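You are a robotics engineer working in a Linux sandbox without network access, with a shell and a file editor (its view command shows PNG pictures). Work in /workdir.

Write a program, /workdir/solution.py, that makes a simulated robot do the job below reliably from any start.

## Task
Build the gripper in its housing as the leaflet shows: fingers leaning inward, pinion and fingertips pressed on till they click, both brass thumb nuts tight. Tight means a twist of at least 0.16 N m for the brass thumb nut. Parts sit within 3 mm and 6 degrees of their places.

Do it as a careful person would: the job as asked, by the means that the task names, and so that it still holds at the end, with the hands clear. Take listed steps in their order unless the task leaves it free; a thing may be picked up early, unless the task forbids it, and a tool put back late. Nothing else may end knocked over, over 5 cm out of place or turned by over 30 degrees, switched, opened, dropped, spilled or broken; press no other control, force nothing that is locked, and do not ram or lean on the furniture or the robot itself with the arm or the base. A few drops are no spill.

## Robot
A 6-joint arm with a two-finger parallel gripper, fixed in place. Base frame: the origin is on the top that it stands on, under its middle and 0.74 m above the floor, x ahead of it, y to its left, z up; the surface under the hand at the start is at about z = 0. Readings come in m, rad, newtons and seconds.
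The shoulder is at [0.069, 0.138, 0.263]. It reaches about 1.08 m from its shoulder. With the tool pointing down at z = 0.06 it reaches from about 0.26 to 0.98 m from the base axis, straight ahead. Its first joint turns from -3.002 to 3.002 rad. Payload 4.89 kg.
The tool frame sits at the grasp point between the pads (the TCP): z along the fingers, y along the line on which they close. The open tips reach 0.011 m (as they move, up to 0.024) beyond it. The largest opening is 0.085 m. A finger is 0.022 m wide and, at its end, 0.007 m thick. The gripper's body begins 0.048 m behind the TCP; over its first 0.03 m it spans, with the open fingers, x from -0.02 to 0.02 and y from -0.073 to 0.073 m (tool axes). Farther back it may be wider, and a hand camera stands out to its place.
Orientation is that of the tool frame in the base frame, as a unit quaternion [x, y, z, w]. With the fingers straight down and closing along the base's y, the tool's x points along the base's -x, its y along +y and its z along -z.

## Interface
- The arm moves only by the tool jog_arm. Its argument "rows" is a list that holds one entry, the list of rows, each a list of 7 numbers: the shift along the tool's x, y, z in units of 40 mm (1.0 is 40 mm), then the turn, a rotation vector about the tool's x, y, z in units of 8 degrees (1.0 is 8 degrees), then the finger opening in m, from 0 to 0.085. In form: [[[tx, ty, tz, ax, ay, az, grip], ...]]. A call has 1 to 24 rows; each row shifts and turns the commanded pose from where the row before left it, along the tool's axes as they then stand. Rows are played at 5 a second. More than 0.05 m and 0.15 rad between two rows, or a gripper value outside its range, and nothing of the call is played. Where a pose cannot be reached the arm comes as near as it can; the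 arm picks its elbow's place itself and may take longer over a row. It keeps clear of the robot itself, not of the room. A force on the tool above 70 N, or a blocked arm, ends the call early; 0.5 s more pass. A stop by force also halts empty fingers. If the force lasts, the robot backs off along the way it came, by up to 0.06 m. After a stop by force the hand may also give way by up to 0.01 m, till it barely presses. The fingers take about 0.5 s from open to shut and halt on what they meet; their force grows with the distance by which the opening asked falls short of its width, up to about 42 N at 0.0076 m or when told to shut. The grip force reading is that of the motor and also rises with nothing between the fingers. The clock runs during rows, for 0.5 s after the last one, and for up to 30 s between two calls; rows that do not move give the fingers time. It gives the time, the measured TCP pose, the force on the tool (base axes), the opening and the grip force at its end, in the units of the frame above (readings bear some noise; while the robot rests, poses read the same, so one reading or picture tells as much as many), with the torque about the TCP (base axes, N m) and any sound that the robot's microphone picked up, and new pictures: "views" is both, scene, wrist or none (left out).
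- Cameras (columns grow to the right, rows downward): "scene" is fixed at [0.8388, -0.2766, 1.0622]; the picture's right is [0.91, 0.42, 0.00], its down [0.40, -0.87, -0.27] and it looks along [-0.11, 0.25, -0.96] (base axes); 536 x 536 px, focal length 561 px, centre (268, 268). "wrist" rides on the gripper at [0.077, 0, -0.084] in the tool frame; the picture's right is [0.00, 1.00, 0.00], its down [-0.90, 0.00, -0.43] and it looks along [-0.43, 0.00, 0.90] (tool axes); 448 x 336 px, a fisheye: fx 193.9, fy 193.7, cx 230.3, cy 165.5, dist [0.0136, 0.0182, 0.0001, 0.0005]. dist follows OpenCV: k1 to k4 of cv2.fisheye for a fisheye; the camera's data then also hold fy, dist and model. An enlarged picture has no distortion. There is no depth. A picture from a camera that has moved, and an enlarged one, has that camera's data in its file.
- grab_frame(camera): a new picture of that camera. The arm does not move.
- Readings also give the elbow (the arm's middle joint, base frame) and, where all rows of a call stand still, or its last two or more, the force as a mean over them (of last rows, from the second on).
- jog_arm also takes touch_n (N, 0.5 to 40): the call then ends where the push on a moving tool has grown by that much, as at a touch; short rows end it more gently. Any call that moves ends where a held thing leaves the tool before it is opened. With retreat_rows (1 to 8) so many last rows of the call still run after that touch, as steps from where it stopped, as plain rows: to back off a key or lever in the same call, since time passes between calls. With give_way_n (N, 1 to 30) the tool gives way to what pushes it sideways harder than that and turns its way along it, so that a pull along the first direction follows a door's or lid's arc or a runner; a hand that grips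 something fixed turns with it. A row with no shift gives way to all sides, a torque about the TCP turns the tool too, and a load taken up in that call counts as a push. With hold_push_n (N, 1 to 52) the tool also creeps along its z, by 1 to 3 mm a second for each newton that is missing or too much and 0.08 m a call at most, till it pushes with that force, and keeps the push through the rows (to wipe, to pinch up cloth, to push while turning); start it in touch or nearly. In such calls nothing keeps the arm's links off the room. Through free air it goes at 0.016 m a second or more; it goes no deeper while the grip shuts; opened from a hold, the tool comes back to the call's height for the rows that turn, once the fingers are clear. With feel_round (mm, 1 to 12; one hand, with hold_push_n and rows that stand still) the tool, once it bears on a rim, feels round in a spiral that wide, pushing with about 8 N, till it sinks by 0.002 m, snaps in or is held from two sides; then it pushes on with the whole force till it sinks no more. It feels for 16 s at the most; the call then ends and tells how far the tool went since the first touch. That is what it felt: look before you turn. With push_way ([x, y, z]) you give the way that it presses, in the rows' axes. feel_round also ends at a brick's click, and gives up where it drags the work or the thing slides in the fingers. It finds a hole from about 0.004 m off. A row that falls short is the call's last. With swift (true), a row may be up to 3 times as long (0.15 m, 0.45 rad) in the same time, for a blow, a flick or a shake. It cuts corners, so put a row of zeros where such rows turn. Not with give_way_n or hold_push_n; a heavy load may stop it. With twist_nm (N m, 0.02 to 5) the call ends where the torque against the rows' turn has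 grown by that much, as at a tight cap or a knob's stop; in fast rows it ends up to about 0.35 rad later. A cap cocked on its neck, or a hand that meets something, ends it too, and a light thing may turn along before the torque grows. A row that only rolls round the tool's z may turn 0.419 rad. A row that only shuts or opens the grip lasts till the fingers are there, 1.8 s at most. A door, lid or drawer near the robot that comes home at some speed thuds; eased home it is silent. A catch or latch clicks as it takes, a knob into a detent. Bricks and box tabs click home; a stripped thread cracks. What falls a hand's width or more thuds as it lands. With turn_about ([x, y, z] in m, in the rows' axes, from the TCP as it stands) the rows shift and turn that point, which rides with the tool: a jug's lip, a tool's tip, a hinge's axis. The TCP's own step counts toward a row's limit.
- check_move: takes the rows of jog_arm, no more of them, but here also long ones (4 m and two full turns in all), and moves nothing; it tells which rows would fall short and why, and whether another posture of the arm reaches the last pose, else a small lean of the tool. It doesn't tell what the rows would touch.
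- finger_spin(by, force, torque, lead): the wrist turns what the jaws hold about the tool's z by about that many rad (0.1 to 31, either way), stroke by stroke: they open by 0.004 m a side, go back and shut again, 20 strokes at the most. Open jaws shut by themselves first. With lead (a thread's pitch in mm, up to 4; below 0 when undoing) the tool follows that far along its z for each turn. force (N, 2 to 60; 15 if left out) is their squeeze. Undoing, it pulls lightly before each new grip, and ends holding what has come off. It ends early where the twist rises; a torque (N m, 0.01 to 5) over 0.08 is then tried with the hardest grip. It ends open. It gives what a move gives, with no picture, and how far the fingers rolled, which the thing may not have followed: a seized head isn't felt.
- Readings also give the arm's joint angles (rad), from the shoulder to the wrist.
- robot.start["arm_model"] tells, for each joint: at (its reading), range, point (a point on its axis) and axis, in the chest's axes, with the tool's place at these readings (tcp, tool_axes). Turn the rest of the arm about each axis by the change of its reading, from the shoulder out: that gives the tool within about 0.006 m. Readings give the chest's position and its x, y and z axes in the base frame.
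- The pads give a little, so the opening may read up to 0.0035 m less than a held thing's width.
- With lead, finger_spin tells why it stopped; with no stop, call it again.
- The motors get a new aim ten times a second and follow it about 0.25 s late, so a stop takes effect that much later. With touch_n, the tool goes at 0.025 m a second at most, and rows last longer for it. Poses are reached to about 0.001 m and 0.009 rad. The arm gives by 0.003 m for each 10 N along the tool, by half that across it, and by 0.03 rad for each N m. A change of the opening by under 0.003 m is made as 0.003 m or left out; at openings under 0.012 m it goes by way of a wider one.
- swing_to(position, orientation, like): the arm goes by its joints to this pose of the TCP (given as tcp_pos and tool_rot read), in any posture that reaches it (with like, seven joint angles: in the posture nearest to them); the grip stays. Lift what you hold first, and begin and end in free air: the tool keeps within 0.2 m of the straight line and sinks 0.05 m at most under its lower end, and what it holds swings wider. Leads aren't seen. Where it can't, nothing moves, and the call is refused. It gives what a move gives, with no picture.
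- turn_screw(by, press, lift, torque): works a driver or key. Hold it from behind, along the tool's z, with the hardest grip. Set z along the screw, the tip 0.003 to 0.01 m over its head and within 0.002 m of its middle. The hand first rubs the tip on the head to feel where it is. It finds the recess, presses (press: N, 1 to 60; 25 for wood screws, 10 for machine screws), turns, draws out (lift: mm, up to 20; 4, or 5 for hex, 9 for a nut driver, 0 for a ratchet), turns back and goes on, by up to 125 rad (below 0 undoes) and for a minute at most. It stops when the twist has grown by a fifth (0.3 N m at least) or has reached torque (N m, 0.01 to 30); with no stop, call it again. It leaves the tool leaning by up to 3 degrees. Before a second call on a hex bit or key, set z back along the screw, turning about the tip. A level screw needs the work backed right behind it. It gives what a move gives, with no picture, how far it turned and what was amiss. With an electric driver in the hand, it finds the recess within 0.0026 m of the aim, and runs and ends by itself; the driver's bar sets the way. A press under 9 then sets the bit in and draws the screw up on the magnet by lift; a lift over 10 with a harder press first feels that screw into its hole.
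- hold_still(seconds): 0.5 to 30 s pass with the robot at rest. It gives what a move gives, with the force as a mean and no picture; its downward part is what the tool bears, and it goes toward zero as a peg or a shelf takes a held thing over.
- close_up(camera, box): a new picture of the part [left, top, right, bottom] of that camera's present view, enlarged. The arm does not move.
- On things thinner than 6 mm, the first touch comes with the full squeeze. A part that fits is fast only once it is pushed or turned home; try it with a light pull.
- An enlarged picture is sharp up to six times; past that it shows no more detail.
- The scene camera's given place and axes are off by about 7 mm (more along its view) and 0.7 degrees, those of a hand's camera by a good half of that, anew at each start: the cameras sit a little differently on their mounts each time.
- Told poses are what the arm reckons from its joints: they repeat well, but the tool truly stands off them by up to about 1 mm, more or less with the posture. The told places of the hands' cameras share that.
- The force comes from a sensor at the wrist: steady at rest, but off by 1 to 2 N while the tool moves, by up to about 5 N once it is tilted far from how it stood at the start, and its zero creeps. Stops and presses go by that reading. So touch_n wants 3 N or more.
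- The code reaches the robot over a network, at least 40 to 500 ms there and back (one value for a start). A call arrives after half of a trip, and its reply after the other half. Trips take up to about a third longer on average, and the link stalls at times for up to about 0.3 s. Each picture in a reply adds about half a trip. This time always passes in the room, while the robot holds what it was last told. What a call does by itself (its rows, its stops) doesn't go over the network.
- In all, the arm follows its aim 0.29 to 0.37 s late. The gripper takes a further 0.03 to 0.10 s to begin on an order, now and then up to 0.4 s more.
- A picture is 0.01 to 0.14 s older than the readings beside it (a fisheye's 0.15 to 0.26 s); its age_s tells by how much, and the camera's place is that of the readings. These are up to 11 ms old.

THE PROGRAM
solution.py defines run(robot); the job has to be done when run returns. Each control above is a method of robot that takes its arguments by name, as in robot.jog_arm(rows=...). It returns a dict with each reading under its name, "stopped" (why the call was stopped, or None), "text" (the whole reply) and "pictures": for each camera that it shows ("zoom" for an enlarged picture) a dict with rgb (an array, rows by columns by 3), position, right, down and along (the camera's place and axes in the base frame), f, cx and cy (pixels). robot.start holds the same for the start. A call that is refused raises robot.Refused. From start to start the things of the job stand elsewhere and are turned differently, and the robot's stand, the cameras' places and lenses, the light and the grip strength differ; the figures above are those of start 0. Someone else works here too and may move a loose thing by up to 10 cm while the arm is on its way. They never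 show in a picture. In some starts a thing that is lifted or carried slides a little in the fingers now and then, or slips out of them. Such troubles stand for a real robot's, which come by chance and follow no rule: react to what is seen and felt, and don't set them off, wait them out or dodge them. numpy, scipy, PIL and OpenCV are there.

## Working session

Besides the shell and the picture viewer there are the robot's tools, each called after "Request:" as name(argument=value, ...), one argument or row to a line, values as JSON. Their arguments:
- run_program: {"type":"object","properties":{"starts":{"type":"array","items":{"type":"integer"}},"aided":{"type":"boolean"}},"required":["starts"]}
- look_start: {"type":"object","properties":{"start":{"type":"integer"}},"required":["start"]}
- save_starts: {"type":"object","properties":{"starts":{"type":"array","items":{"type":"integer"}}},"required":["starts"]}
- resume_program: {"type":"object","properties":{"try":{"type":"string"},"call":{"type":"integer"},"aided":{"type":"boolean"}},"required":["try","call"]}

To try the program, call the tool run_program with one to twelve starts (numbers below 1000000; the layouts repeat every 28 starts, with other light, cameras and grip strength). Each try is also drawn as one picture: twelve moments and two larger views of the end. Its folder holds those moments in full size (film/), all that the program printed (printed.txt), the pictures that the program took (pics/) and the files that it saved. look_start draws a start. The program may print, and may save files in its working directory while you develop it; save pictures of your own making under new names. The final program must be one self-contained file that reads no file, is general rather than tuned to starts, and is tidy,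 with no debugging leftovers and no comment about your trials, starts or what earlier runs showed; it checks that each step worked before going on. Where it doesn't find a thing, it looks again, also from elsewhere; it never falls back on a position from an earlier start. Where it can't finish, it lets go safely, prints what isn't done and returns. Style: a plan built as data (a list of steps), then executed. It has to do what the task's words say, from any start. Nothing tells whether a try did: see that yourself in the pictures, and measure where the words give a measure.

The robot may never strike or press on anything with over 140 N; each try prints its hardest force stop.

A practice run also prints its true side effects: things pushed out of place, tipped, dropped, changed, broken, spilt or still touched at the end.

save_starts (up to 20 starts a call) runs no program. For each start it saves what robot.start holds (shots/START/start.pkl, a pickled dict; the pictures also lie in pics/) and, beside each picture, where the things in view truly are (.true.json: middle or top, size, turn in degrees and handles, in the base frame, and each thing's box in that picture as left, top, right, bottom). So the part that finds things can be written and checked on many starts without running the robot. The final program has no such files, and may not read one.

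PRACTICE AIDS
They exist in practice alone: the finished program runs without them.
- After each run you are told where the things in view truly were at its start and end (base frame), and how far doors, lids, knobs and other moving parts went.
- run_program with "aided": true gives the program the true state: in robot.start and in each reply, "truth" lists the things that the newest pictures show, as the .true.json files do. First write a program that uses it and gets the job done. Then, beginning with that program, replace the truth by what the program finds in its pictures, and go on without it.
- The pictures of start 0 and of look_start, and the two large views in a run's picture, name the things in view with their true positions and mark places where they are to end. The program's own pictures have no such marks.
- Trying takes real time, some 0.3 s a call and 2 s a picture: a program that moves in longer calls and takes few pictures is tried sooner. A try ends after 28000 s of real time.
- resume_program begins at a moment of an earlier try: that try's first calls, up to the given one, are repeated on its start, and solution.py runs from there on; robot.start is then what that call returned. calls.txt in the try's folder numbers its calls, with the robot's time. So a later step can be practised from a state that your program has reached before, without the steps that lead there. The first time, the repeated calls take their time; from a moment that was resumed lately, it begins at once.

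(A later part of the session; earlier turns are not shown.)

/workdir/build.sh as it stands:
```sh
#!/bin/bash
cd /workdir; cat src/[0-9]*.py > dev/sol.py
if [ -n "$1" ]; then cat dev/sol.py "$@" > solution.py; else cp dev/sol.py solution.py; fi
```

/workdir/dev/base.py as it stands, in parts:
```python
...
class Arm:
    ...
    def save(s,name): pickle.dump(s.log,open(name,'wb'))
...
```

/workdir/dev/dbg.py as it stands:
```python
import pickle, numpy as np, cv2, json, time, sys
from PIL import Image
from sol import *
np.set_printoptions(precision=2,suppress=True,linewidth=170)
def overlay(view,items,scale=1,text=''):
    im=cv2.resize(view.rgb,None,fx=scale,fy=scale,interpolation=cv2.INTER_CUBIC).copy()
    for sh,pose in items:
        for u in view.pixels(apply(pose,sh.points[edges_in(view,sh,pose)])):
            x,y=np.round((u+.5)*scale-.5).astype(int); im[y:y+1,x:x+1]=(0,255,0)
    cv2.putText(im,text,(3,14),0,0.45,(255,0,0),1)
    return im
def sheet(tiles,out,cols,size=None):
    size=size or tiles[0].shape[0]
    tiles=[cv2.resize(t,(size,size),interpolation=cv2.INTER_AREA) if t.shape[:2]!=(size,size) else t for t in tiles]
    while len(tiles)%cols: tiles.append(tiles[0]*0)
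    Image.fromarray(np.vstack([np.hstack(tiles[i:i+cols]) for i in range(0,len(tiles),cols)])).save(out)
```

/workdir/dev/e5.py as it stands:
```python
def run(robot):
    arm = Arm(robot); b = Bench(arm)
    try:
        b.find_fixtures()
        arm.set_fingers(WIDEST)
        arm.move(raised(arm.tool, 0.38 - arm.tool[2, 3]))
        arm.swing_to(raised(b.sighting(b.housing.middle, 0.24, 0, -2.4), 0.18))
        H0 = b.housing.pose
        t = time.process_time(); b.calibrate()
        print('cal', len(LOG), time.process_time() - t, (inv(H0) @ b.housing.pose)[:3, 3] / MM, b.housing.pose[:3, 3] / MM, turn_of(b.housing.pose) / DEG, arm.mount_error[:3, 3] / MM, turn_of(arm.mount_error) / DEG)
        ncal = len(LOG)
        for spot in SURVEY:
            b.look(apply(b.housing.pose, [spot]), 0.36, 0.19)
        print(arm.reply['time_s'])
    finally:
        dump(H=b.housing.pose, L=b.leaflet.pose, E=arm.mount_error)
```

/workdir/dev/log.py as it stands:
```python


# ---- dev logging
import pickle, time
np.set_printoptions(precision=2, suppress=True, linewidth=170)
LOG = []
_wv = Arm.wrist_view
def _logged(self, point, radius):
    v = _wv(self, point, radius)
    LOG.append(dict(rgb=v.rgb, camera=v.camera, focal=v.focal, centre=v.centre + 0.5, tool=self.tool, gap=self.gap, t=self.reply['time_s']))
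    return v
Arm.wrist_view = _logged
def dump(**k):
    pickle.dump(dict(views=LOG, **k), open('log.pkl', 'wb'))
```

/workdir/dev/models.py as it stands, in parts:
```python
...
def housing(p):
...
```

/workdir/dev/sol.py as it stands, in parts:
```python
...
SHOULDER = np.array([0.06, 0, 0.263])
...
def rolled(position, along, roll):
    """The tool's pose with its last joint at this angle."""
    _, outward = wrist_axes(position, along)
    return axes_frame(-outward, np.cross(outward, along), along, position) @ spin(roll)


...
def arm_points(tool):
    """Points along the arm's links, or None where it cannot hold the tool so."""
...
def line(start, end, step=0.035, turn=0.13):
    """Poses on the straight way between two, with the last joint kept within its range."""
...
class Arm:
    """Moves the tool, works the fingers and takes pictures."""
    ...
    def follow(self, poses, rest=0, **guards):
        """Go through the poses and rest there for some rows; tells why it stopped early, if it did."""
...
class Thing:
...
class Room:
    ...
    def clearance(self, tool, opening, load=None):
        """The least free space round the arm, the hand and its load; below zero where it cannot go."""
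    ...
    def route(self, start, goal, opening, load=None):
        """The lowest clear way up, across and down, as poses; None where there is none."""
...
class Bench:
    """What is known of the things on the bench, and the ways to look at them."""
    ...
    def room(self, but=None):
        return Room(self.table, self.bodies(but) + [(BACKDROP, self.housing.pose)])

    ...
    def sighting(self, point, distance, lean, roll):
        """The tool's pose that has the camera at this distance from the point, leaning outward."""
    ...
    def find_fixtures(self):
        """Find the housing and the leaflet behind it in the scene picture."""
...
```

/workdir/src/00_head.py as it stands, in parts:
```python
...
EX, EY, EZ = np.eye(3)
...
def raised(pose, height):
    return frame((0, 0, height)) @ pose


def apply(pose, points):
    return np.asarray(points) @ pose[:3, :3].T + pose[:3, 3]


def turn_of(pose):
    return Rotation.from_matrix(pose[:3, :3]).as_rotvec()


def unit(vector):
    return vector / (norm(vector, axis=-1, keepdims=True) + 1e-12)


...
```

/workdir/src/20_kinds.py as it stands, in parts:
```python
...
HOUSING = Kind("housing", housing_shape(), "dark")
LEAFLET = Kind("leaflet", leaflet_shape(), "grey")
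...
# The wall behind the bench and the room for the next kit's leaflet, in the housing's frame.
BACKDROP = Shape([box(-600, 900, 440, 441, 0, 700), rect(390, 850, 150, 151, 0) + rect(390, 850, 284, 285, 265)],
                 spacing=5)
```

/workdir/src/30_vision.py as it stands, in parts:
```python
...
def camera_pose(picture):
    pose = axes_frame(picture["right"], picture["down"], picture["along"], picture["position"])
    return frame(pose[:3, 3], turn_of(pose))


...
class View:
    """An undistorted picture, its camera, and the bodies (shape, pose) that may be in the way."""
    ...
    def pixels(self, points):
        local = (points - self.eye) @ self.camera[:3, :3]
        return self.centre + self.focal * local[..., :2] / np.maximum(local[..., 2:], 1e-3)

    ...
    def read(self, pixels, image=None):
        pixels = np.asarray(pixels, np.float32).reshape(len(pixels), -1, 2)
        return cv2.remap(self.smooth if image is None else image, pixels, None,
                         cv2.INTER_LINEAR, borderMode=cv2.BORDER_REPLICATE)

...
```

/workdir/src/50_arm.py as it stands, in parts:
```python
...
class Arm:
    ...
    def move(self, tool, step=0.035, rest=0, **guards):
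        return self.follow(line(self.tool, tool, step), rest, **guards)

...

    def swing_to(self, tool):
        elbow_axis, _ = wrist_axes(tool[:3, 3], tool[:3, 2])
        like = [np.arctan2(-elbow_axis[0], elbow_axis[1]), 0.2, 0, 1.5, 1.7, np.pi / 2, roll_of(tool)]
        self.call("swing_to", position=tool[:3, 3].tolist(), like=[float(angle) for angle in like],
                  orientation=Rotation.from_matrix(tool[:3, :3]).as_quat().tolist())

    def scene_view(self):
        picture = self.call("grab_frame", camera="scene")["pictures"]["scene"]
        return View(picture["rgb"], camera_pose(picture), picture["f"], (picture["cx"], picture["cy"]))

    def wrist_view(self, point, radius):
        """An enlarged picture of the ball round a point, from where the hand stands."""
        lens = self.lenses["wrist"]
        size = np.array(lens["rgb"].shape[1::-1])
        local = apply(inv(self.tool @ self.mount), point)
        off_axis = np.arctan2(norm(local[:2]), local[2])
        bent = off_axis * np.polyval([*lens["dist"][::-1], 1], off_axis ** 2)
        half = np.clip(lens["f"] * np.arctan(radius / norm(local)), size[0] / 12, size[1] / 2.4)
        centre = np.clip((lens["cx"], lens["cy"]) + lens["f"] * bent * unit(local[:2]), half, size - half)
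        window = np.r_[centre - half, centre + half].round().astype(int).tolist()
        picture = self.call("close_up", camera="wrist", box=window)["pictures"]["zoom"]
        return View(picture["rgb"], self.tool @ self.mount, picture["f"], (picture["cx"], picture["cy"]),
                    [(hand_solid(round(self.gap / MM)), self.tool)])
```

Request:
run_program(
  starts=[2,8,11,23],
)

```text
start 2: the program crashed; ended at 0 s after 1 calls; force stops 0; side effects: none; picture: runs/008_start2/film.png
truly, at the start (base frame, m): servo middle [0.683, 0.438, 0.022], turned -96.0 degrees; toothed rack middle [0.501, 0.066, 0.016], turned -49.0 degrees; gripper finger middle [0.904, 0.399, 0.032], turned -81.0 degrees; toothed rack middle [0.57, 0.447, 0.016], turned 38.0 degrees; gripper finger middle [0.536, 0.538, 0.032], turned -123.0 degrees; cover plate middle [0.565, 0.203, 0.009], turned 94.0 degrees; pinion middle [0.857, 0.457, 0.005], turned 0.0 degrees; fingertip middle [0.652, 0.481, 0.008], turned 90.0 degrees; fingertip middle [0.722, 0.395, 0.008], turned 51.0 degrees; brass thumb nut middle [0.475, 0.163, 0.007], turned -147.0 degrees; brass thumb nut middle [0.441, 0.189, 0.007], turned -135.0 degrees; leaflet middle [0.399, -0.3, 0.133], turned -135.0 degrees; lobed disc middle [0.375, -0.021, 0.01], turned -123.0 degrees; roller middle [0.316, 0.054, 0.008], turned -135.0 degrees; roller middle [0.348, 0.086, 0.008], turned -135.0 degrees; roller middle [0.284, 0.023, 0.008], turned -135.0 degrees
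truly, at the end (base frame, m): servo middle [0.683, 0.438, 0.022], turned -96.0 degrees; toothed rack middle [0.501, 0.066, 0.016], turned -49.0 degrees; gripper finger middle [0.904, 0.399, 0.032], turned -81.0 degrees; toothed rack middle [0.57, 0.447, 0.016], turned 38.0 degrees; gripper finger middle [0.536, 0.538, 0.032], turned -123.0 degrees; cover plate middle [0.565, 0.203, 0.009], turned 94.0 degrees; pinion middle [0.857, 0.457, 0.005], turned 0.0 degrees; fingertip middle [0.652, 0.481, 0.008], turned 90.0 degrees; fingertip middle [0.722, 0.395, 0.008], turned 51.0 degrees; brass thumb nut middle [0.475, 0.163, 0.007], turned -147.0 degrees; brass thumb nut middle [0.441, 0.189, 0.007], turned -135.0 degrees; leaflet middle [0.399, -0.3, 0.133], turned -135.0 degrees; lobed disc middle [0.375, -0.021, 0.01], turned -123.0 degrees; roller middle [0.316, 0.054, 0.008], turned -135.0 degrees; roller middle [0.348, 0.086, 0.008], turned -135.0 degrees; roller middle [0.284, 0.023, 0.008], turned -135.0 degrees
Traceback (most recent call last):
  File "solution.py", line 939, in run
    b.find_fixtures()
    ~~~~~~~~~~~~~~~^^
  File "solution.py", line 896, in find_fixtures
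    view = self.arm.scene_view()
  File "solution.py", line 746, in scene_view
    picture = self.call("grab_frame", camera="scene")["pictures"]["scene"]
              ~~~~~~~~~^^^^^^^^^^^^^^^^^^^^^^^^^^^^^^
  File "solution.py", line 718, in call
    return self.note(getattr(self.robot, control)(**arguments))
           ~~~~~~~~~^^^^^^^^^^^^^^^^^^^^^^^^^^^^^^^^^^^^^^^^^^^
  File "solution.py", line 711, in note
    self.tool = frame(reply["tcp_pos"], Rotation.from_quat(reply["tool_rot"]).as_rotvec())
                      ~~~~~^^^^^^^^^^^
KeyError: 'tcp_pos'

During handling of the above exception, another exception occurred:

Traceback (most recent call last):
  File "solution.py", line 951, in run
    dump(H=b.housing.pose, L=b.leaflet.pose, E=arm.mount_error)
           ^^^^^^^^^^^^^^
AttributeError: 'NoneType' object has no attribute 'pose'

start 8: the program crashed; ended at 1 s after 1 calls; force stops 0; side effects: none; picture: runs/008_start8/film.png
truly, at the start (base frame, m): servo middle [0.573, -0.185, 0.022], turned -48.0 degrees; toothed rack middle [0.743, 0.135, 0.016], turned 19.0 degrees; gripper finger middle [0.76, -0.048, 0.032], turned -69.0 degrees; toothed rack middle [0.873, -0.154, 0.016], turned 96.0 degrees; gripper finger middle [0.625, 0.1, 0.032], turned -5.0 degrees; cover plate middle [0.861, 0.01, 0.009], turned 170.0 degrees; pinion middle [0.588, -0.119, 0.005], turned 111.0 degrees; fingertip middle [0.814, -0.11, 0.008], turned -147.0 degrees; fingertip middle [0.625, -0.038, 0.008], turned 19.0 degrees; brass thumb nut middle [0.887, 0.11, 0.007], turned -132.0 degrees; brass thumb nut middle [0.952, -0.032, 0.007], turned -110.0 degrees
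truly, at the end (base frame, m): servo middle [0.573, -0.185, 0.022], turned -48.0 degrees; toothed rack middle [0.743, 0.135, 0.016], turned 19.0 degrees; gripper finger middle [0.76, -0.048, 0.032], turned -69.0 degrees; toothed rack middle [0.873, -0.154, 0.016], turned 96.0 degrees; gripper finger middle [0.625, 0.1, 0.032], turned -5.0 degrees; cover plate middle [0.861, 0.01, 0.009], turned 170.0 degrees; pinion middle [0.588, -0.119, 0.005], turned 111.0 degrees; fingertip middle [0.814, -0.11, 0.008], turned -147.0 degrees; fingertip middle [0.625, -0.038, 0.008], turned 19.0 degrees; brass thumb nut middle [0.887, 0.11, 0.007], turned -132.0 degrees; brass thumb nut middle [0.952, -0.032, 0.007], turned -110.0 degrees
Traceback (most recent call last):
  File "solution.py", line 939, in run
    b.find_fixtures()
    ~~~~~~~~~~~~~~~^^
  File "solution.py", line 896, in find_fixtures
    view = self.arm.scene_view()
  File "solution.py", line 746, in scene_view
    picture = self.call("grab_frame", camera="scene")["pictures"]["scene"]
              ~~~~~~~~~^^^^^^^^^^^^^^^^^^^^^^^^^^^^^^
  File "solution.py", line 718, in call
    return self.note(getattr(self.robot, control)(**arguments))
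           ~~~~~~~~~^^^^^^^^^^^^^^^^^^^^^^^^^^^^^^^^^^^^^^^^^^^
  File "solution.py", line 711, in note
    self.tool = frame(reply["tcp_pos"], Rotation.from_quat(reply["tool_rot"]).as_rotvec())
                      ~~~~~^^^^^^^^^^^
KeyError: 'tcp_pos'

During handling of the above exception, another exception occurred:

Traceback (most recent call last):
  File "solution.py", line 951, in run
    dump(H=b.housing.pose, L=b.leaflet.pose, E=arm.mount_error)
           ^^^^^^^^^^^^^^
AttributeError: 'NoneType' object has no attribute 'pose'

start 11: the program crashed; ended at 0 s after 1 calls; force stops 0; side effects: none; picture: runs/008_start11/film.png
truly, at the start (base frame, m): servo middle [0.492, -0.311, 0.022], turned 112.0 degrees; toothed rack middle [0.438, -0.595, 0.016], turned 52.0 degrees; gripper finger middle [0.53, -0.273, 0.032], turned 69.0 degrees; toothed rack middle [0.895, -0.655, 0.016], turned -5.0 degrees; gripper finger middle [0.444, -0.266, 0.032], turned 17.0 degrees; cover plate middle [0.567, -0.688, 0.009], turned 34.0 degrees; pinion middle [0.607, -0.348, 0.005], turned -17.0 degrees; fingertip middle [0.532, -0.559, 0.008], turned -178.0 degrees; fingertip middle [0.283, -0.587, 0.008], turned 144.0 degrees; brass thumb nut middle [0.644, -0.599, 0.007], turned 115.0 degrees; brass thumb nut middle [0.513, -0.774, 0.007], turned -152.0 degrees; leaflet middle [0.74, -0.261, 0.133], turned -46.0 degrees
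truly, at the end (base frame, m): servo middle [0.492, -0.311, 0.022], turned 112.0 degrees; toothed rack middle [0.438, -0.595, 0.016], turned 52.0 degrees; gripper finger middle [0.53, -0.273, 0.032], turned 69.0 degrees; toothed rack middle [0.895, -0.655, 0.016], turned -5.0 degrees; gripper finger middle [0.444, -0.266, 0.032], turned 17.0 degrees; cover plate middle [0.567, -0.688, 0.009], turned 34.0 degrees; pinion middle [0.607, -0.348, 0.005], turned -17.0 degrees; fingertip middle [0.532, -0.559, 0.008], turned -178.0 degrees; fingertip middle [0.283, -0.587, 0.008], turned 144.0 degrees; brass thumb nut middle [0.644, -0.599, 0.007], turned 115.0 degrees; brass thumb nut middle [0.513, -0.774, 0.007], turned -152.0 degrees; leaflet middle [0.74, -0.261, 0.133], turned -46.0 degrees
Traceback (most recent call last):
  File "solution.py", line 939, in run
    b.find_fixtures()
    ~~~~~~~~~~~~~~~^^
  File "solution.py", line 896, in find_fixtures
    view = self.arm.scene_view()
  File "solution.py", line 746, in scene_view
    picture = self.call("grab_frame", camera="scene")["pictures"]["scene"]
              ~~~~~~~~~^^^^^^^^^^^^^^^^^^^^^^^^^^^^^^
  File "solution.py", line 718, in call
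    return self.note(getattr(self.robot, control)(**arguments))
           ~~~~~~~~~^^^^^^^^^^^^^^^^^^^^^^^^^^^^^^^^^^^^^^^^^^^
  File "solution.py", line 711, in note
    self.tool = frame(reply["tcp_pos"], Rotation.from_quat(reply["tool_rot"]).as_rotvec())
                      ~~~~~^^^^^^^^^^^
KeyError: 'tcp_pos'

During handling of the above exception, another exception occurred:

Traceback (most recent call last):
  File "solution.py", line 951, in run
    dump(H=b.housing.pose, L=b.leaflet.pose, E=arm.mount_error)
           ^^^^^^^^^^^^^^
AttributeError: 'NoneType' object has no attribute 'pose'

start 23: the program crashed; ended at 0 s after 1 calls; force stops 0; side effects: none; picture: runs/008_start23/film.png
truly, at the start (base frame, m): servo middle [0.58, -0.267, 0.022], turned 171.0 degrees; toothed rack middle [0.894, -0.258, 0.016], turned 148.0 degrees; gripper finger middle [0.52, -0.213, 0.032], turned -58.0 degrees; toothed rack middle [1.008, -0.419, 0.016], turned -128.0 degrees; gripper finger middle [0.672, -0.252, 0.032], turned 14.0 degrees; cover plate middle [0.86, -0.123, 0.009], turned 159.0 degrees; pinion middle [0.715, -0.049, 0.005], turned -155.0 degrees; fingertip middle [0.606, -0.133, 0.008], turned 13.0 degrees; fingertip middle [0.45, -0.142, 0.008], turned -68.0 degrees; brass thumb nut middle [0.665, -0.307, 0.007], turned -75.0 degrees; brass thumb nut middle [0.959, 0.007, 0.007], turned -47.0 degrees
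truly, at the end (base frame, m): servo middle [0.58, -0.267, 0.022], turned 171.0 degrees; toothed rack middle [0.894, -0.258, 0.016], turned 148.0 degrees; gripper finger middle [0.52, -0.213, 0.032], turned -58.0 degrees; toothed rack middle [1.008, -0.419, 0.016], turned -128.0 degrees; gripper finger middle [0.672, -0.252, 0.032], turned 14.0 degrees; cover plate middle [0.86, -0.123, 0.009], turned 159.0 degrees; pinion middle [0.715, -0.049, 0.005], turned -155.0 degrees; fingertip middle [0.606, -0.133, 0.008], turned 13.0 degrees; fingertip middle [0.45, -0.142, 0.008], turned -68.0 degrees; brass thumb nut middle [0.665, -0.307, 0.007], turned -75.0 degrees; brass thumb nut middle [0.959, 0.007, 0.007], turned -47.0 degrees
Traceback (most recent call last):
  File "solution.py", line 939, in run
    b.find_fixtures()
    ~~~~~~~~~~~~~~~^^
  File "solution.py", line 896, in find_fixtures
    view = self.arm.scene_view()
  File "solution.py", line 746, in scene_view
    picture = self.call("grab_frame", camera="scene")["pictures"]["scene"]
              ~~~~~~~~~^^^^^^^^^^^^^^^^^^^^^^^^^^^^^^
  File "solution.py", line 718, in call
    return self.note(getattr(self.robot, control)(**arguments))
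           ~~~~~~~~~^^^^^^^^^^^^^^^^^^^^^^^^^^^^^^^^^^^^^^^^^^^
  File "solution.py", line 711, in note
    self.tool = frame(reply["tcp_pos"], Rotation.from_quat(reply["tool_rot"]).as_rotvec())
                      ~~~~~^^^^^^^^^^^
KeyError: 'tcp_pos'

During handling of the above exception, another exception occurred:

Traceback (most recent call last):
  File "solution.py", line 951, in run
    dump(H=b.housing.pose, L=b.leaflet.pose, E=arm.mount_error)
           ^^^^^^^^^^^^^^
AttributeError: 'NoneType' object has no attribute 'pose'
```

```bash
cd /workdir && sed -i 's/self.call("grab_frame", camera="scene")/self.robot.grab_frame(camera="scene")/; s/self.call("close_up", camera="wrist", box=window)/self.robot.close_up(camera="wrist", box=window)/' src/50_arm.py && ./build.sh dev/log.py dev/e5.py
```

```text
(no output)
```

Request:
run_program(
  starts=[23],
)

```text
start 23: the program crashed; ended at 11 s after 5 calls; force stops 0; side effects: none; picture: runs/009_start23/film.png
truly, at the start (base frame, m): servo middle [0.58, -0.267, 0.022], turned 171.0 degrees; toothed rack middle [0.894, -0.258, 0.016], turned 148.0 degrees; gripper finger middle [0.52, -0.213, 0.032], turned -58.0 degrees; toothed rack middle [1.008, -0.419, 0.016], turned -128.0 degrees; gripper finger middle [0.672, -0.252, 0.032], turned 14.0 degrees; cover plate middle [0.86, -0.123, 0.009], turned 159.0 degrees; pinion middle [0.715, -0.049, 0.005], turned -155.0 degrees; fingertip middle [0.606, -0.133, 0.008], turned 13.0 degrees; fingertip middle [0.45, -0.142, 0.008], turned -68.0 degrees; brass thumb nut middle [0.665, -0.307, 0.007], turned -75.0 degrees; brass thumb nut middle [0.959, 0.007, 0.007], turned -47.0 degrees
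truly, at the end (base frame, m): servo middle [0.58, -0.267, 0.022], turned 171.0 degrees; toothed rack middle [0.894, -0.258, 0.016], turned 148.0 degrees; gripper finger middle [0.52, -0.213, 0.032], turned -58.0 degrees; toothed rack middle [1.008, -0.419, 0.016], turned -128.0 degrees; gripper finger middle [0.672, -0.252, 0.032], turned 14.0 degrees; cover plate middle [0.86, -0.123, 0.009], turned 159.0 degrees; pinion middle [0.715, -0.049, 0.005], turned -155.0 degrees; fingertip middle [0.606, -0.133, 0.008], turned 13.0 degrees; fingertip middle [0.45, -0.142, 0.008], turned -68.0 degrees; brass thumb nut middle [0.665, -0.307, 0.007], turned -75.0 degrees; brass thumb nut middle [0.959, 0.007, 0.007], turned -47.0 degrees; leaflet middle [0.627, 0.096, 0.133], turned 0.0 degrees
Traceback (most recent call last):
  File "solution.py", line 944, in run
    t = time.process_time(); b.calibrate()
                             ~~~~~~~~~~~^^
  File "solution.py", line 914, in calibrate
    self.travel(tool, rest=3)
    ~~~~~~~~~~~^^^^^^^^^^^^^^
  File "solution.py", line 864, in travel
    raise Trouble(f"the arm stopped on its way: {stopped}")
<run_path>.Trouble: the arm stopped on its way: stopped in row 3: the arm was blocked (upper arm on something outside); the commanded pose is now the measured one
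```

View /workdir/runs/009_start23/film.png

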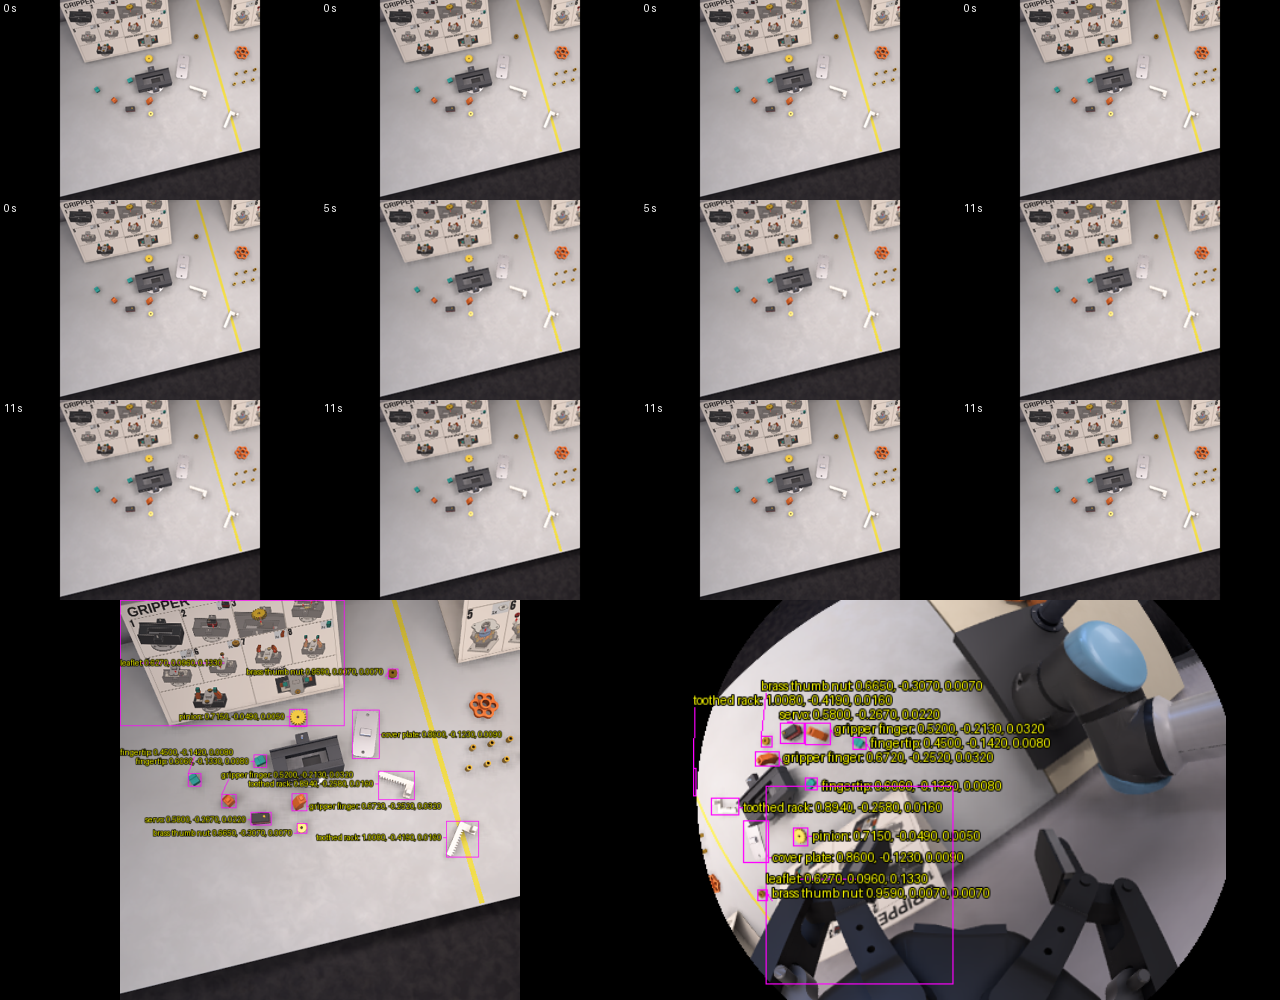

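```bash
cd /workdir && cut -c1-600 runs/009_start23/calls.txt; ls runs/009_start23/film
```

```text
1 0.1 s grab_frame
2 5.2 s jog_arm
3 6.0 s jog_arm
4 9.2 s swing_to
5 11.1 s jog_arm
00_0s.png
01_0s.png
02_0s.png
03_0s.png
04_0s.png
05_5s.png
06_5s.png
07_11s.png
08_11s.png
09_11s.png
10_11s.png
11_11s.png
```

```bash
cd /workdir/dev && cat > t3.py <<'E'
from dbg import *
HL=pickle.load(open('HL28.pkl','rb')); tiles=[]
for i in (0,2,11,16,18,20,25,26,5):
    s=pickle.load(open(f'../shots/{i}/start.pkl','rb')); p=s['pictures']['scene']
    v=View(p['rgb'],camera_pose(p),p['f'],(p['cx'],p['cy'])); H,L=HL[i]
    im=overlay(v,[(LEAFLET.shape,L)],text=str(i))
    for a,b in (((-.6,.44,0),(.9,.44,0)),((.39,.15,0),(.85,.15,0)),((.39,.15,0),(.39,.284,.265)),((-.6,-.36,0),(.9,-.36,0)),((-.5,-.4,0),(-.5,.44,0))):
        u=v.pixels(apply(H,[a,b])).round().astype(int); cv2.line(im,tuple(u[0].tolist()),tuple(u[1].tolist()),(255,0,0),1)
    tiles.append(im)
sheet(tiles,'/tmp/m.png',3,440)
for i in range(28):
    s=pickle.load(open(f'../shots/{i}/start.pkl','rb')); H,L=HL[i]
    class R: start=s
    arm=Arm(R); b=Bench(arm); b.housing=Thing(HOUSING,H); b.leaflet=Thing(LEAFLET,L); room=b.room()
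    t=time.time(); goals=[b.sighting(apply(H,(0,0,.07)),0.24,l,r) for l,r in ((0, -2.4), (0.4, -1.6), (0, -0.8), (-0.3, 0), (0, 0.8), (0.4, 1.6), (0, 2.4))]
    r=room.route(arm.tool,goals[0],0.085)
    print(i,apply(inv(H),SHOULDER)[:2],'%.3f'%room.clearance(arm.tool,.085),[round(room.clearance(g,.085)*1000) for g in goals],r and (len(r),round(max(p[2,3] for p in r),2),round(min(room.clearance(p,.085) for p in r),3)),'%.1fs'%(time.time()-t))
E
python3 t3.py
```

```text
0 [-0.7   0.04] 0.030 [30, 30, 30, 30, 30, 30, 30] (25, np.float64(0.37), np.float64(0.03)) 0.0s
1 [-0.67 -0.17] 0.030 [30, 30, 30, 30, 30, 30, 30] (21, np.float64(0.36), np.float64(0.03)) 0.0s
2 [ 0.66 -0.2 ] 0.030 [30, 30, 30, 30, 30, 30, 30] (28, np.float64(0.36), np.float64(0.03)) 0.0s
3 [-0.69  0.12] 0.024 [30, 30, 30, 30, 30, 30, 30] (27, np.float64(0.34), np.float64(0.03)) 0.0s
4 [-0.71 -0.13] 0.030 [30, 30, 30, 30, 30, 30, 30] (21, np.float64(0.32), np.float64(0.03)) 0.0s
5 [-0.65 -0.14] 0.030 [30, 30, 30, 30, 30, 30, 30] (25, np.float64(0.36), np.float64(0.03)) 0.0s
6 [-0.71 -0.17] 0.030 [30, 30, 30, 30, 30, 30, 30] (15, np.float64(0.36), np.float64(0.03)) 0.0s
7 [-0.71 -0.16] 0.030 [30, 30, 30, 30, 30, 30, 30] (22, np.float64(0.38), np.float64(0.03)) 0.0s
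8 [-0.66 -0.04] 0.030 [30, 30, 30, 30, 30, 30, 30] (23, np.float64(0.32), np.float64(0.03)) 0.0s
9 [-0.67 -0.07] 0.030 [30, 30, 30, 30, 30, 30, 30] (17, np.float64(0.32), np.float64(0.03)) 0.0s
10 [-0.66 -0.19] 0.030 [30, 30, 30, 30, 30, 30, 30] (18, np.float64(0.29), np.float64(0.03)) 0.0s
11 [-0.72 -0.03] 0.030 [30, 30, 30, 30, 30, 30, 30] (19, np.float64(0.29), np.float64(0.03)) 0.0s
12 [-0.69  0.13] 0.030 [30, 30, 30, 30, 30, 30, 30] (20, np.float64(0.28), np.float64(0.03)) 0.0s
13 [-0.67  0.13] 0.030 [30, 30, 30, 30, 30, 30, 30] (16, np.float64(0.34), np.float64(0.03)) 0.0s
14 [-0.67 -0.18] 0.030 [30, 30, 30, 30, 30, 30, 30] (19, np.float64(0.31), np.float64(0.03)) 0.0s
15 [-0.73 -0.14] 0.030 [30, 30, 30, 30, 30, 30, 30] (17, np.float64(0.28), np.float64(0.03)) 0.0s
16 [ 0.64 -0.21] 0.030 [30, 30, 30, 30, 30, 30, 30] (32, np.float64(0.34), np.float64(0.03)) 0.0s
17 [ 0.66 -0.18] 0.030 [30, 30, 30, 30, 30, 30, 30] (31, np.float64(0.38), np.float64(0.03)) 0.0s
18 [-0.71 -0.21] 0.030 [30, 30, 30, 30, 30, 30, 30] (19, np.float64(0.3), np.float64(0.03)) 0.0s
19 [-0.69 -0.18] 0.030 [30, 30, 30, 30, 30, 30, 30] (20, np.float64(0.35), np.float64(0.03)) 0.0s
20 [-0.72 -0.25] 0.030 [30, 30, 30, -1000, 30, 30, 30] (24, np.float64(0.34), np.float64(0.03)) 0.0s
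21 [ 0.69 -0.17] 0.030 [30, 30, 30, 30, 30, 30, 30] (31, np.float64(0.3), np.float64(0.03)) 0.0s
22 [-0.71  0.07] 0.030 [30, 30, 30, 30, 30, 30, 30] (20, np.float64(0.29), np.float64(0.03)) 0.0s
23 [-0.64  0.16] 0.030 [30, 30, 30, 30, 30, 30, 30] (25, np.float64(0.35), np.float64(0.03)) 0.0s
24 [-0.7  -0.06] 0.030 [30, 30, 30, 30, 30, 30, 30] (25, np.float64(0.36), np.float64(0.03)) 0.0s
25 [-0.67 -0.1 ] 0.030 [30, 30, 30, 30, 30, 30, 30] (20, np.float64(0.3), np.float64(0.03)) 0.0s
26 [ 0.69 -0.16] 0.030 [30, 30, 30, 30, 30, 30, 30] (32, np.float64(0.33), np.float64(0.03)) 0.0s
27 [-0.75 -0.23] 0.030 [30, 30, 30, -1000, 30, 30, 30] (31, np.float64(0.34), np.float64(0.03)) 0.0s
```

View /tmp/m.png

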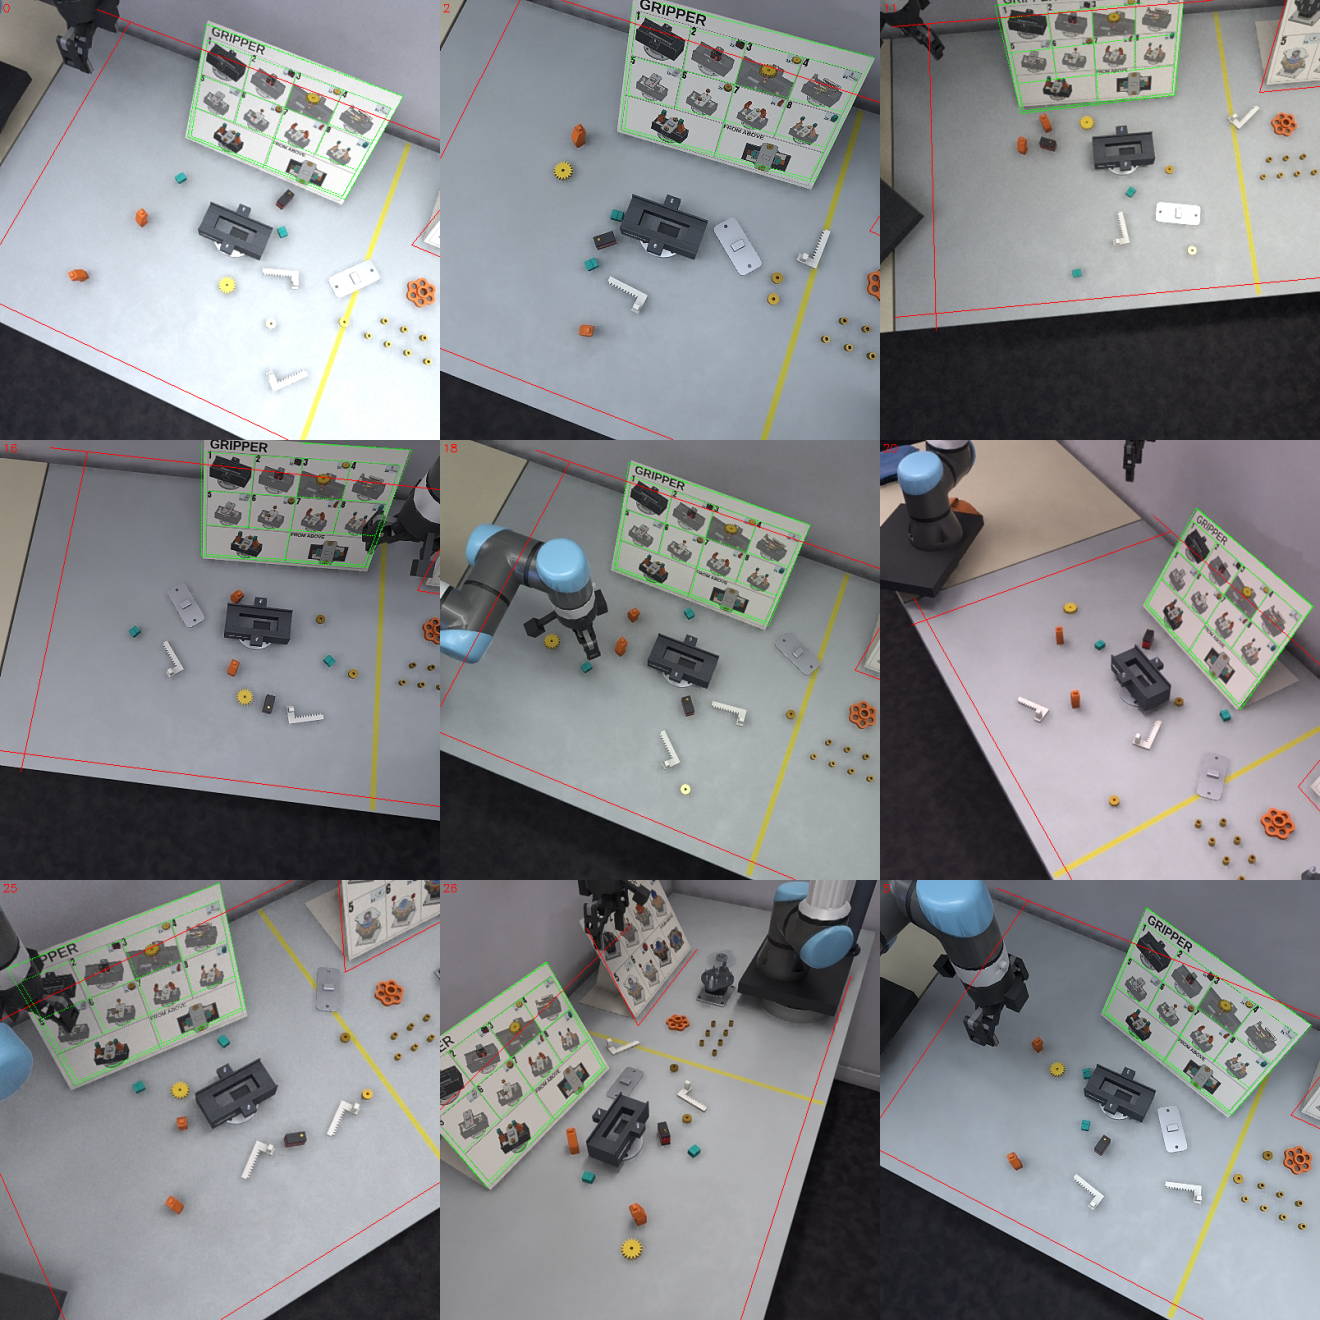

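```bash
cd /workdir && python3 - <<'E'
p='src/50_arm.py'; s=open(p).read()
a=s.index('    def swing_to'); b=s.index('    def scene_view'); s=s[:a]+s[b:]
open(p,'w').write(s)
p='dev/e5.py'; s=open(p).read()
s=s.replace('''        arm.move(raised(arm.tool, 0.38 - arm.tool[2, 3]))
        arm.swing_to(raised(b.sighting(b.housing.middle, 0.24, 0, -2.4), 0.18))
''','')
open(p,'w').write(s)
E
sed -i 's/box(-600, 900, 440, 441, 0, 700)/box(-900, 900, 430, 431, 0, 750)/' src/20_kinds.py
./build.sh dev/log.py dev/e5.py
```

```text
(no output)
```

Request:
run_program(
  starts=[23],
)

```text
start 23: the program crashed; ended at 7 s after 3 calls; force stops 0; side effects: none; picture: runs/010_start23/film.png
truly, at the start (base frame, m): servo middle [0.58, -0.267, 0.022], turned 171.0 degrees; toothed rack middle [0.894, -0.258, 0.016], turned 148.0 degrees; gripper finger middle [0.52, -0.213, 0.032], turned -58.0 degrees; toothed rack middle [1.008, -0.419, 0.016], turned -128.0 degrees; gripper finger middle [0.672, -0.252, 0.032], turned 14.0 degrees; cover plate middle [0.86, -0.123, 0.009], turned 159.0 degrees; pinion middle [0.715, -0.049, 0.005], turned -155.0 degrees; fingertip middle [0.606, -0.133, 0.008], turned 13.0 degrees; fingertip middle [0.45, -0.142, 0.008], turned -68.0 degrees; brass thumb nut middle [0.665, -0.307, 0.007], turned -75.0 degrees; brass thumb nut middle [0.959, 0.007, 0.007], turned -47.0 degrees
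truly, at the end (base frame, m): servo middle [0.58, -0.267, 0.022], turned 171.0 degrees; toothed rack middle [0.894, -0.258, 0.016], turned 148.0 degrees; gripper finger middle [0.52, -0.213, 0.032], turned -58.0 degrees; toothed rack middle [1.008, -0.419, 0.016], turned -128.0 degrees; gripper finger middle [0.672, -0.252, 0.032], turned 14.0 degrees; cover plate middle [0.86, -0.123, 0.009], turned 159.0 degrees; pinion middle [0.715, -0.049, 0.005], turned -155.0 degrees; fingertip middle [0.606, -0.133, 0.008], turned 13.0 degrees; fingertip middle [0.45, -0.142, 0.008], turned -68.0 degrees; brass thumb nut middle [0.665, -0.307, 0.007], turned -75.0 degrees; brass thumb nut middle [0.959, 0.007, 0.007], turned -47.0 degrees
Traceback (most recent call last):
  File "solution.py", line 936, in run
    t = time.process_time(); b.calibrate()
                             ~~~~~~~~~~~^^
  File "solution.py", line 908, in calibrate
    self.travel(tool, rest=3)
    ~~~~~~~~~~~^^^^^^^^^^^^^^
  File "solution.py", line 858, in travel
    raise Trouble(f"the arm stopped on its way: {stopped}")
<run_path>.Trouble: the arm stopped on its way: stopped in row 5: the arm was blocked (upper arm on something outside); the commanded pose is now the measured one
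```

```bash
cd /workdir && python3 - <<'E'
from PIL import Image
a=Image.open('runs/010_start23/film.png').convert('RGB').crop((690,600,1230,1000))
b=Image.open('runs/009_start23/film.png').convert('RGB').crop((690,600,1230,1000))
c=Image.open('shots/26/pics/000_scene.png').convert('RGB').crop((300,0,536,200)).resize((472,400),Image.LANCZOS)
d=Image.open('shots/8/pics/000_scene.png').convert('RGB').crop((0,0,260,200)).resize((520,400),Image.LANCZOS)
e=Image.open('shots/20/pics/000_scene.png').convert('RGB').crop((0,0,260,200)).resize((520,400),Image.LANCZOS)
f=Image.open('shots/23/pics/000_wrist.png').convert('RGB').resize((533,400),Image.LANCZOS)
o=Image.new('RGB',(1620,800))
for i,x in enumerate((a,b,f,c,d,e)): o.paste(x,(540*(i%3),400*(i//3)))
o.save('/tmp/m.png')
E
```

```text
(no output)
```

View /tmp/m.png

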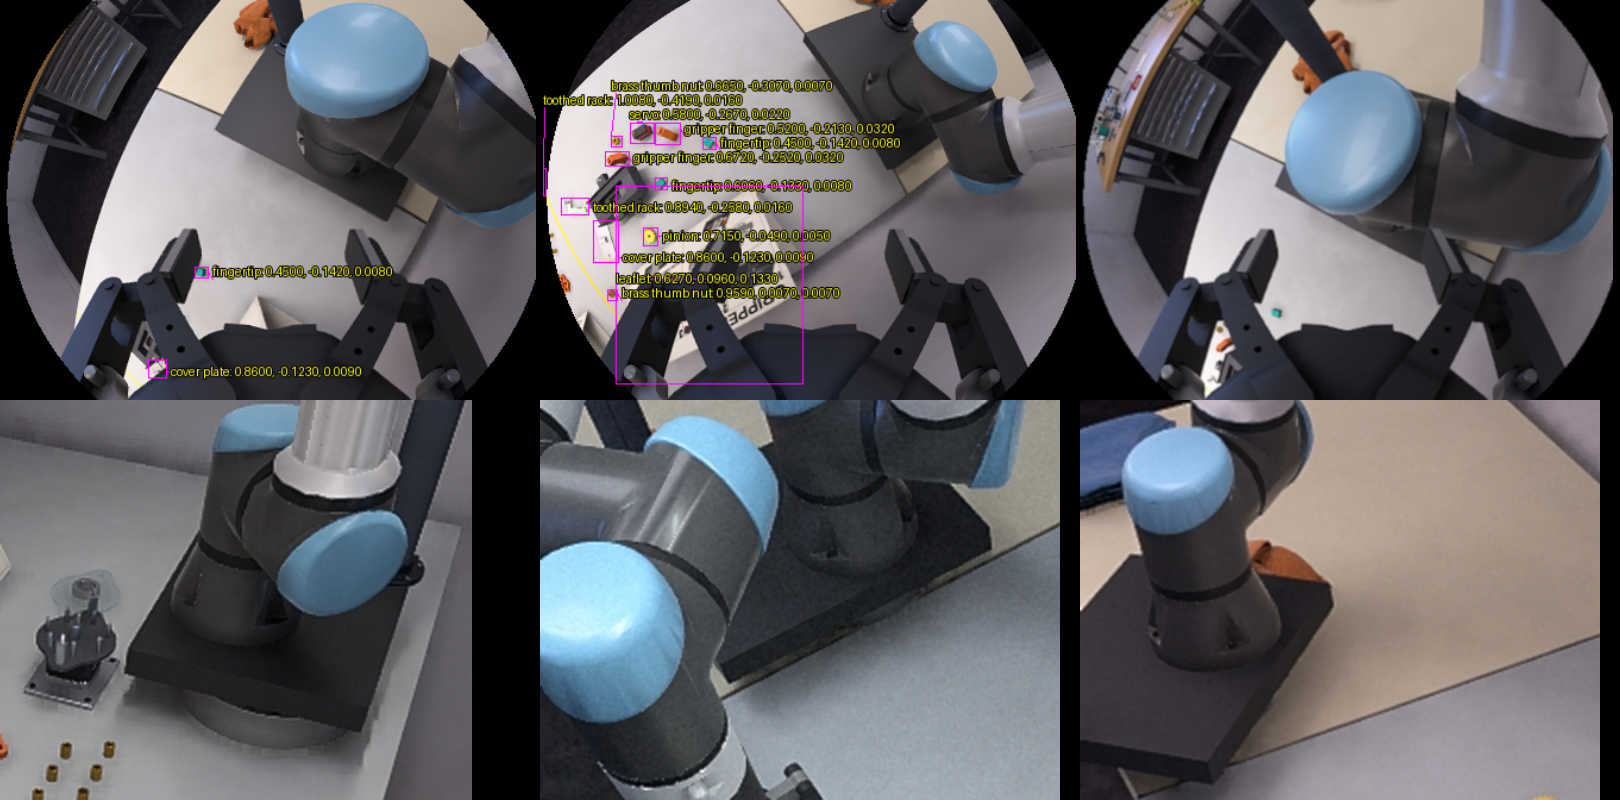

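```bash
cd /workdir && cat > dev/e6.py <<'E'
def run(robot):
    arm = Arm(robot); b = Bench(arm)
    b.find_fixtures()
    H = b.housing.pose
    print(H[:3, 3], turn_of(H))
    goal = b.sighting(apply(H, (0, 0, .07)), 0.24, 0, -2.4)
    ps = b.room().route(arm.tool, goal, 0.085)
    for p in ps[:8]:
        st = arm.follow([p])
        print(st and st[:60], np.array(arm.reply['joint angles']), np.array(arm.reply['elbow']), arm_points(p).reshape(7, 6, 3)[0, 1], p[:3, 3], arm.tool[:3, 3])
        if st: break
    # unfold along the arm's plane and look at the wall
    T = rolled(np.array([0.3, -0.0, 0.45]), unit(np.array([-0.2, 0.75, -0.3])), 0)
    arm.move(rolled(np.array([0.45, 0.05, 0.45]), -EZ, 0))
    print(arm.reply['stopped'], np.array(arm.reply['joint angles']))
    arm.move(rolled(np.array([0.45, 0.05, 0.5]), unit(np.array([0, 0.8, -0.5])), 1.57), views='wrist')
    print(arm.reply['stopped'], np.array(arm.reply['joint angles']))
    robot.grab_frame(camera='wrist')
E
./build.sh dev/log.py dev/e6.py
```

```text
(no output)
```

Request:
run_program(
  starts=[23],
)

```text
start 23: the program ran to its end; ended at 10 s after 8 calls; force stops 0; side effects: none; picture: runs/011_start23/film.png
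truly, at the start (base frame, m): servo middle [0.58, -0.267, 0.022], turned 171.0 degrees; toothed rack middle [0.894, -0.258, 0.016], turned 148.0 degrees; gripper finger middle [0.52, -0.213, 0.032], turned -58.0 degrees; toothed rack middle [1.008, -0.419, 0.016], turned -128.0 degrees; gripper finger middle [0.672, -0.252, 0.032], turned 14.0 degrees; cover plate middle [0.86, -0.123, 0.009], turned 159.0 degrees; pinion middle [0.715, -0.049, 0.005], turned -155.0 degrees; fingertip middle [0.606, -0.133, 0.008], turned 13.0 degrees; fingertip middle [0.45, -0.142, 0.008], turned -68.0 degrees; brass thumb nut middle [0.665, -0.307, 0.007], turned -75.0 degrees; brass thumb nut middle [0.959, 0.007, 0.007], turned -47.0 degrees
truly, at the end (base frame, m): servo middle [0.58, -0.267, 0.022], turned 171.0 degrees; toothed rack middle [0.894, -0.258, 0.016], turned 148.0 degrees; gripper finger middle [0.52, -0.213, 0.032], turned -58.0 degrees; toothed rack middle [1.008, -0.419, 0.016], turned -128.0 degrees; gripper finger middle [0.672, -0.252, 0.032], turned 14.0 degrees; cover plate middle [0.86, -0.123, 0.009], turned 159.0 degrees; pinion middle [0.715, -0.049, 0.005], turned -155.0 degrees; fingertip middle [0.606, -0.133, 0.008], turned 13.0 degrees; fingertip middle [0.45, -0.142, 0.008], turned -68.0 degrees; brass thumb nut middle [0.665, -0.307, 0.007], turned -75.0 degrees; brass thumb nut middle [0.959, 0.007, 0.007], turned -47.0 degrees
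[ 0.7  -0.16  0.  ] [ 0. -0.  0.]
None [ 0.13 -0.7   0.    2.25  1.06  2.   -0.14] [-0.21 -0.03  0.59] [-0.23  0.1   0.59] [0.16 0.05 0.35] [0.16 0.05 0.35]
None [ 0.04 -0.67  0.    2.25  1.15  2.01 -0.27] [-0.21 -0.01  0.59] [-0.21  0.12  0.6 ] [0.19 0.04 0.35] [0.19 0.04 0.35]
None [-0.02 -0.63  0.    2.24  1.24  2.01 -0.4 ] [-0.19  0.01  0.61] [-0.19  0.14  0.61] [0.22 0.03 0.35] [0.22 0.03 0.35]
stopped in row 1: the arm was blocked (upper arm on somethin [-0.02 -0.63  0.    2.23  1.25  2.02 -0.41] [-0.19  0.01  0.61] [-0.16  0.15  0.62] [0.25 0.02 0.35] [0.22 0.03 0.35]
stopped in row 2: the arm was blocked (upper arm on something outside); the commanded pose is now the measured one [-0.02 -0.63  0.    2.23  1.26  2.01 -0.4 ]
stopped in row 2: the arm was blocked (upper arm on something outside); the commanded pose is now the measured one [-0.02 -0.63  0.    2.22  1.26  2.   -0.38]
```

```bash
cd /workdir && cat > dev/e6.py <<'E'
def run(robot):
    print(robot.start['text'][:700])
    r = robot.grab_frame(camera='wrist')
    r = robot.jog_arm(rows=[[[0, 0, 0, 0, 0, 1, 0.085]] * 12], views='wrist')
    print(r['text'][:500])
E
./build.sh dev/log.py dev/e6.py
```

```text
(no output)
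```

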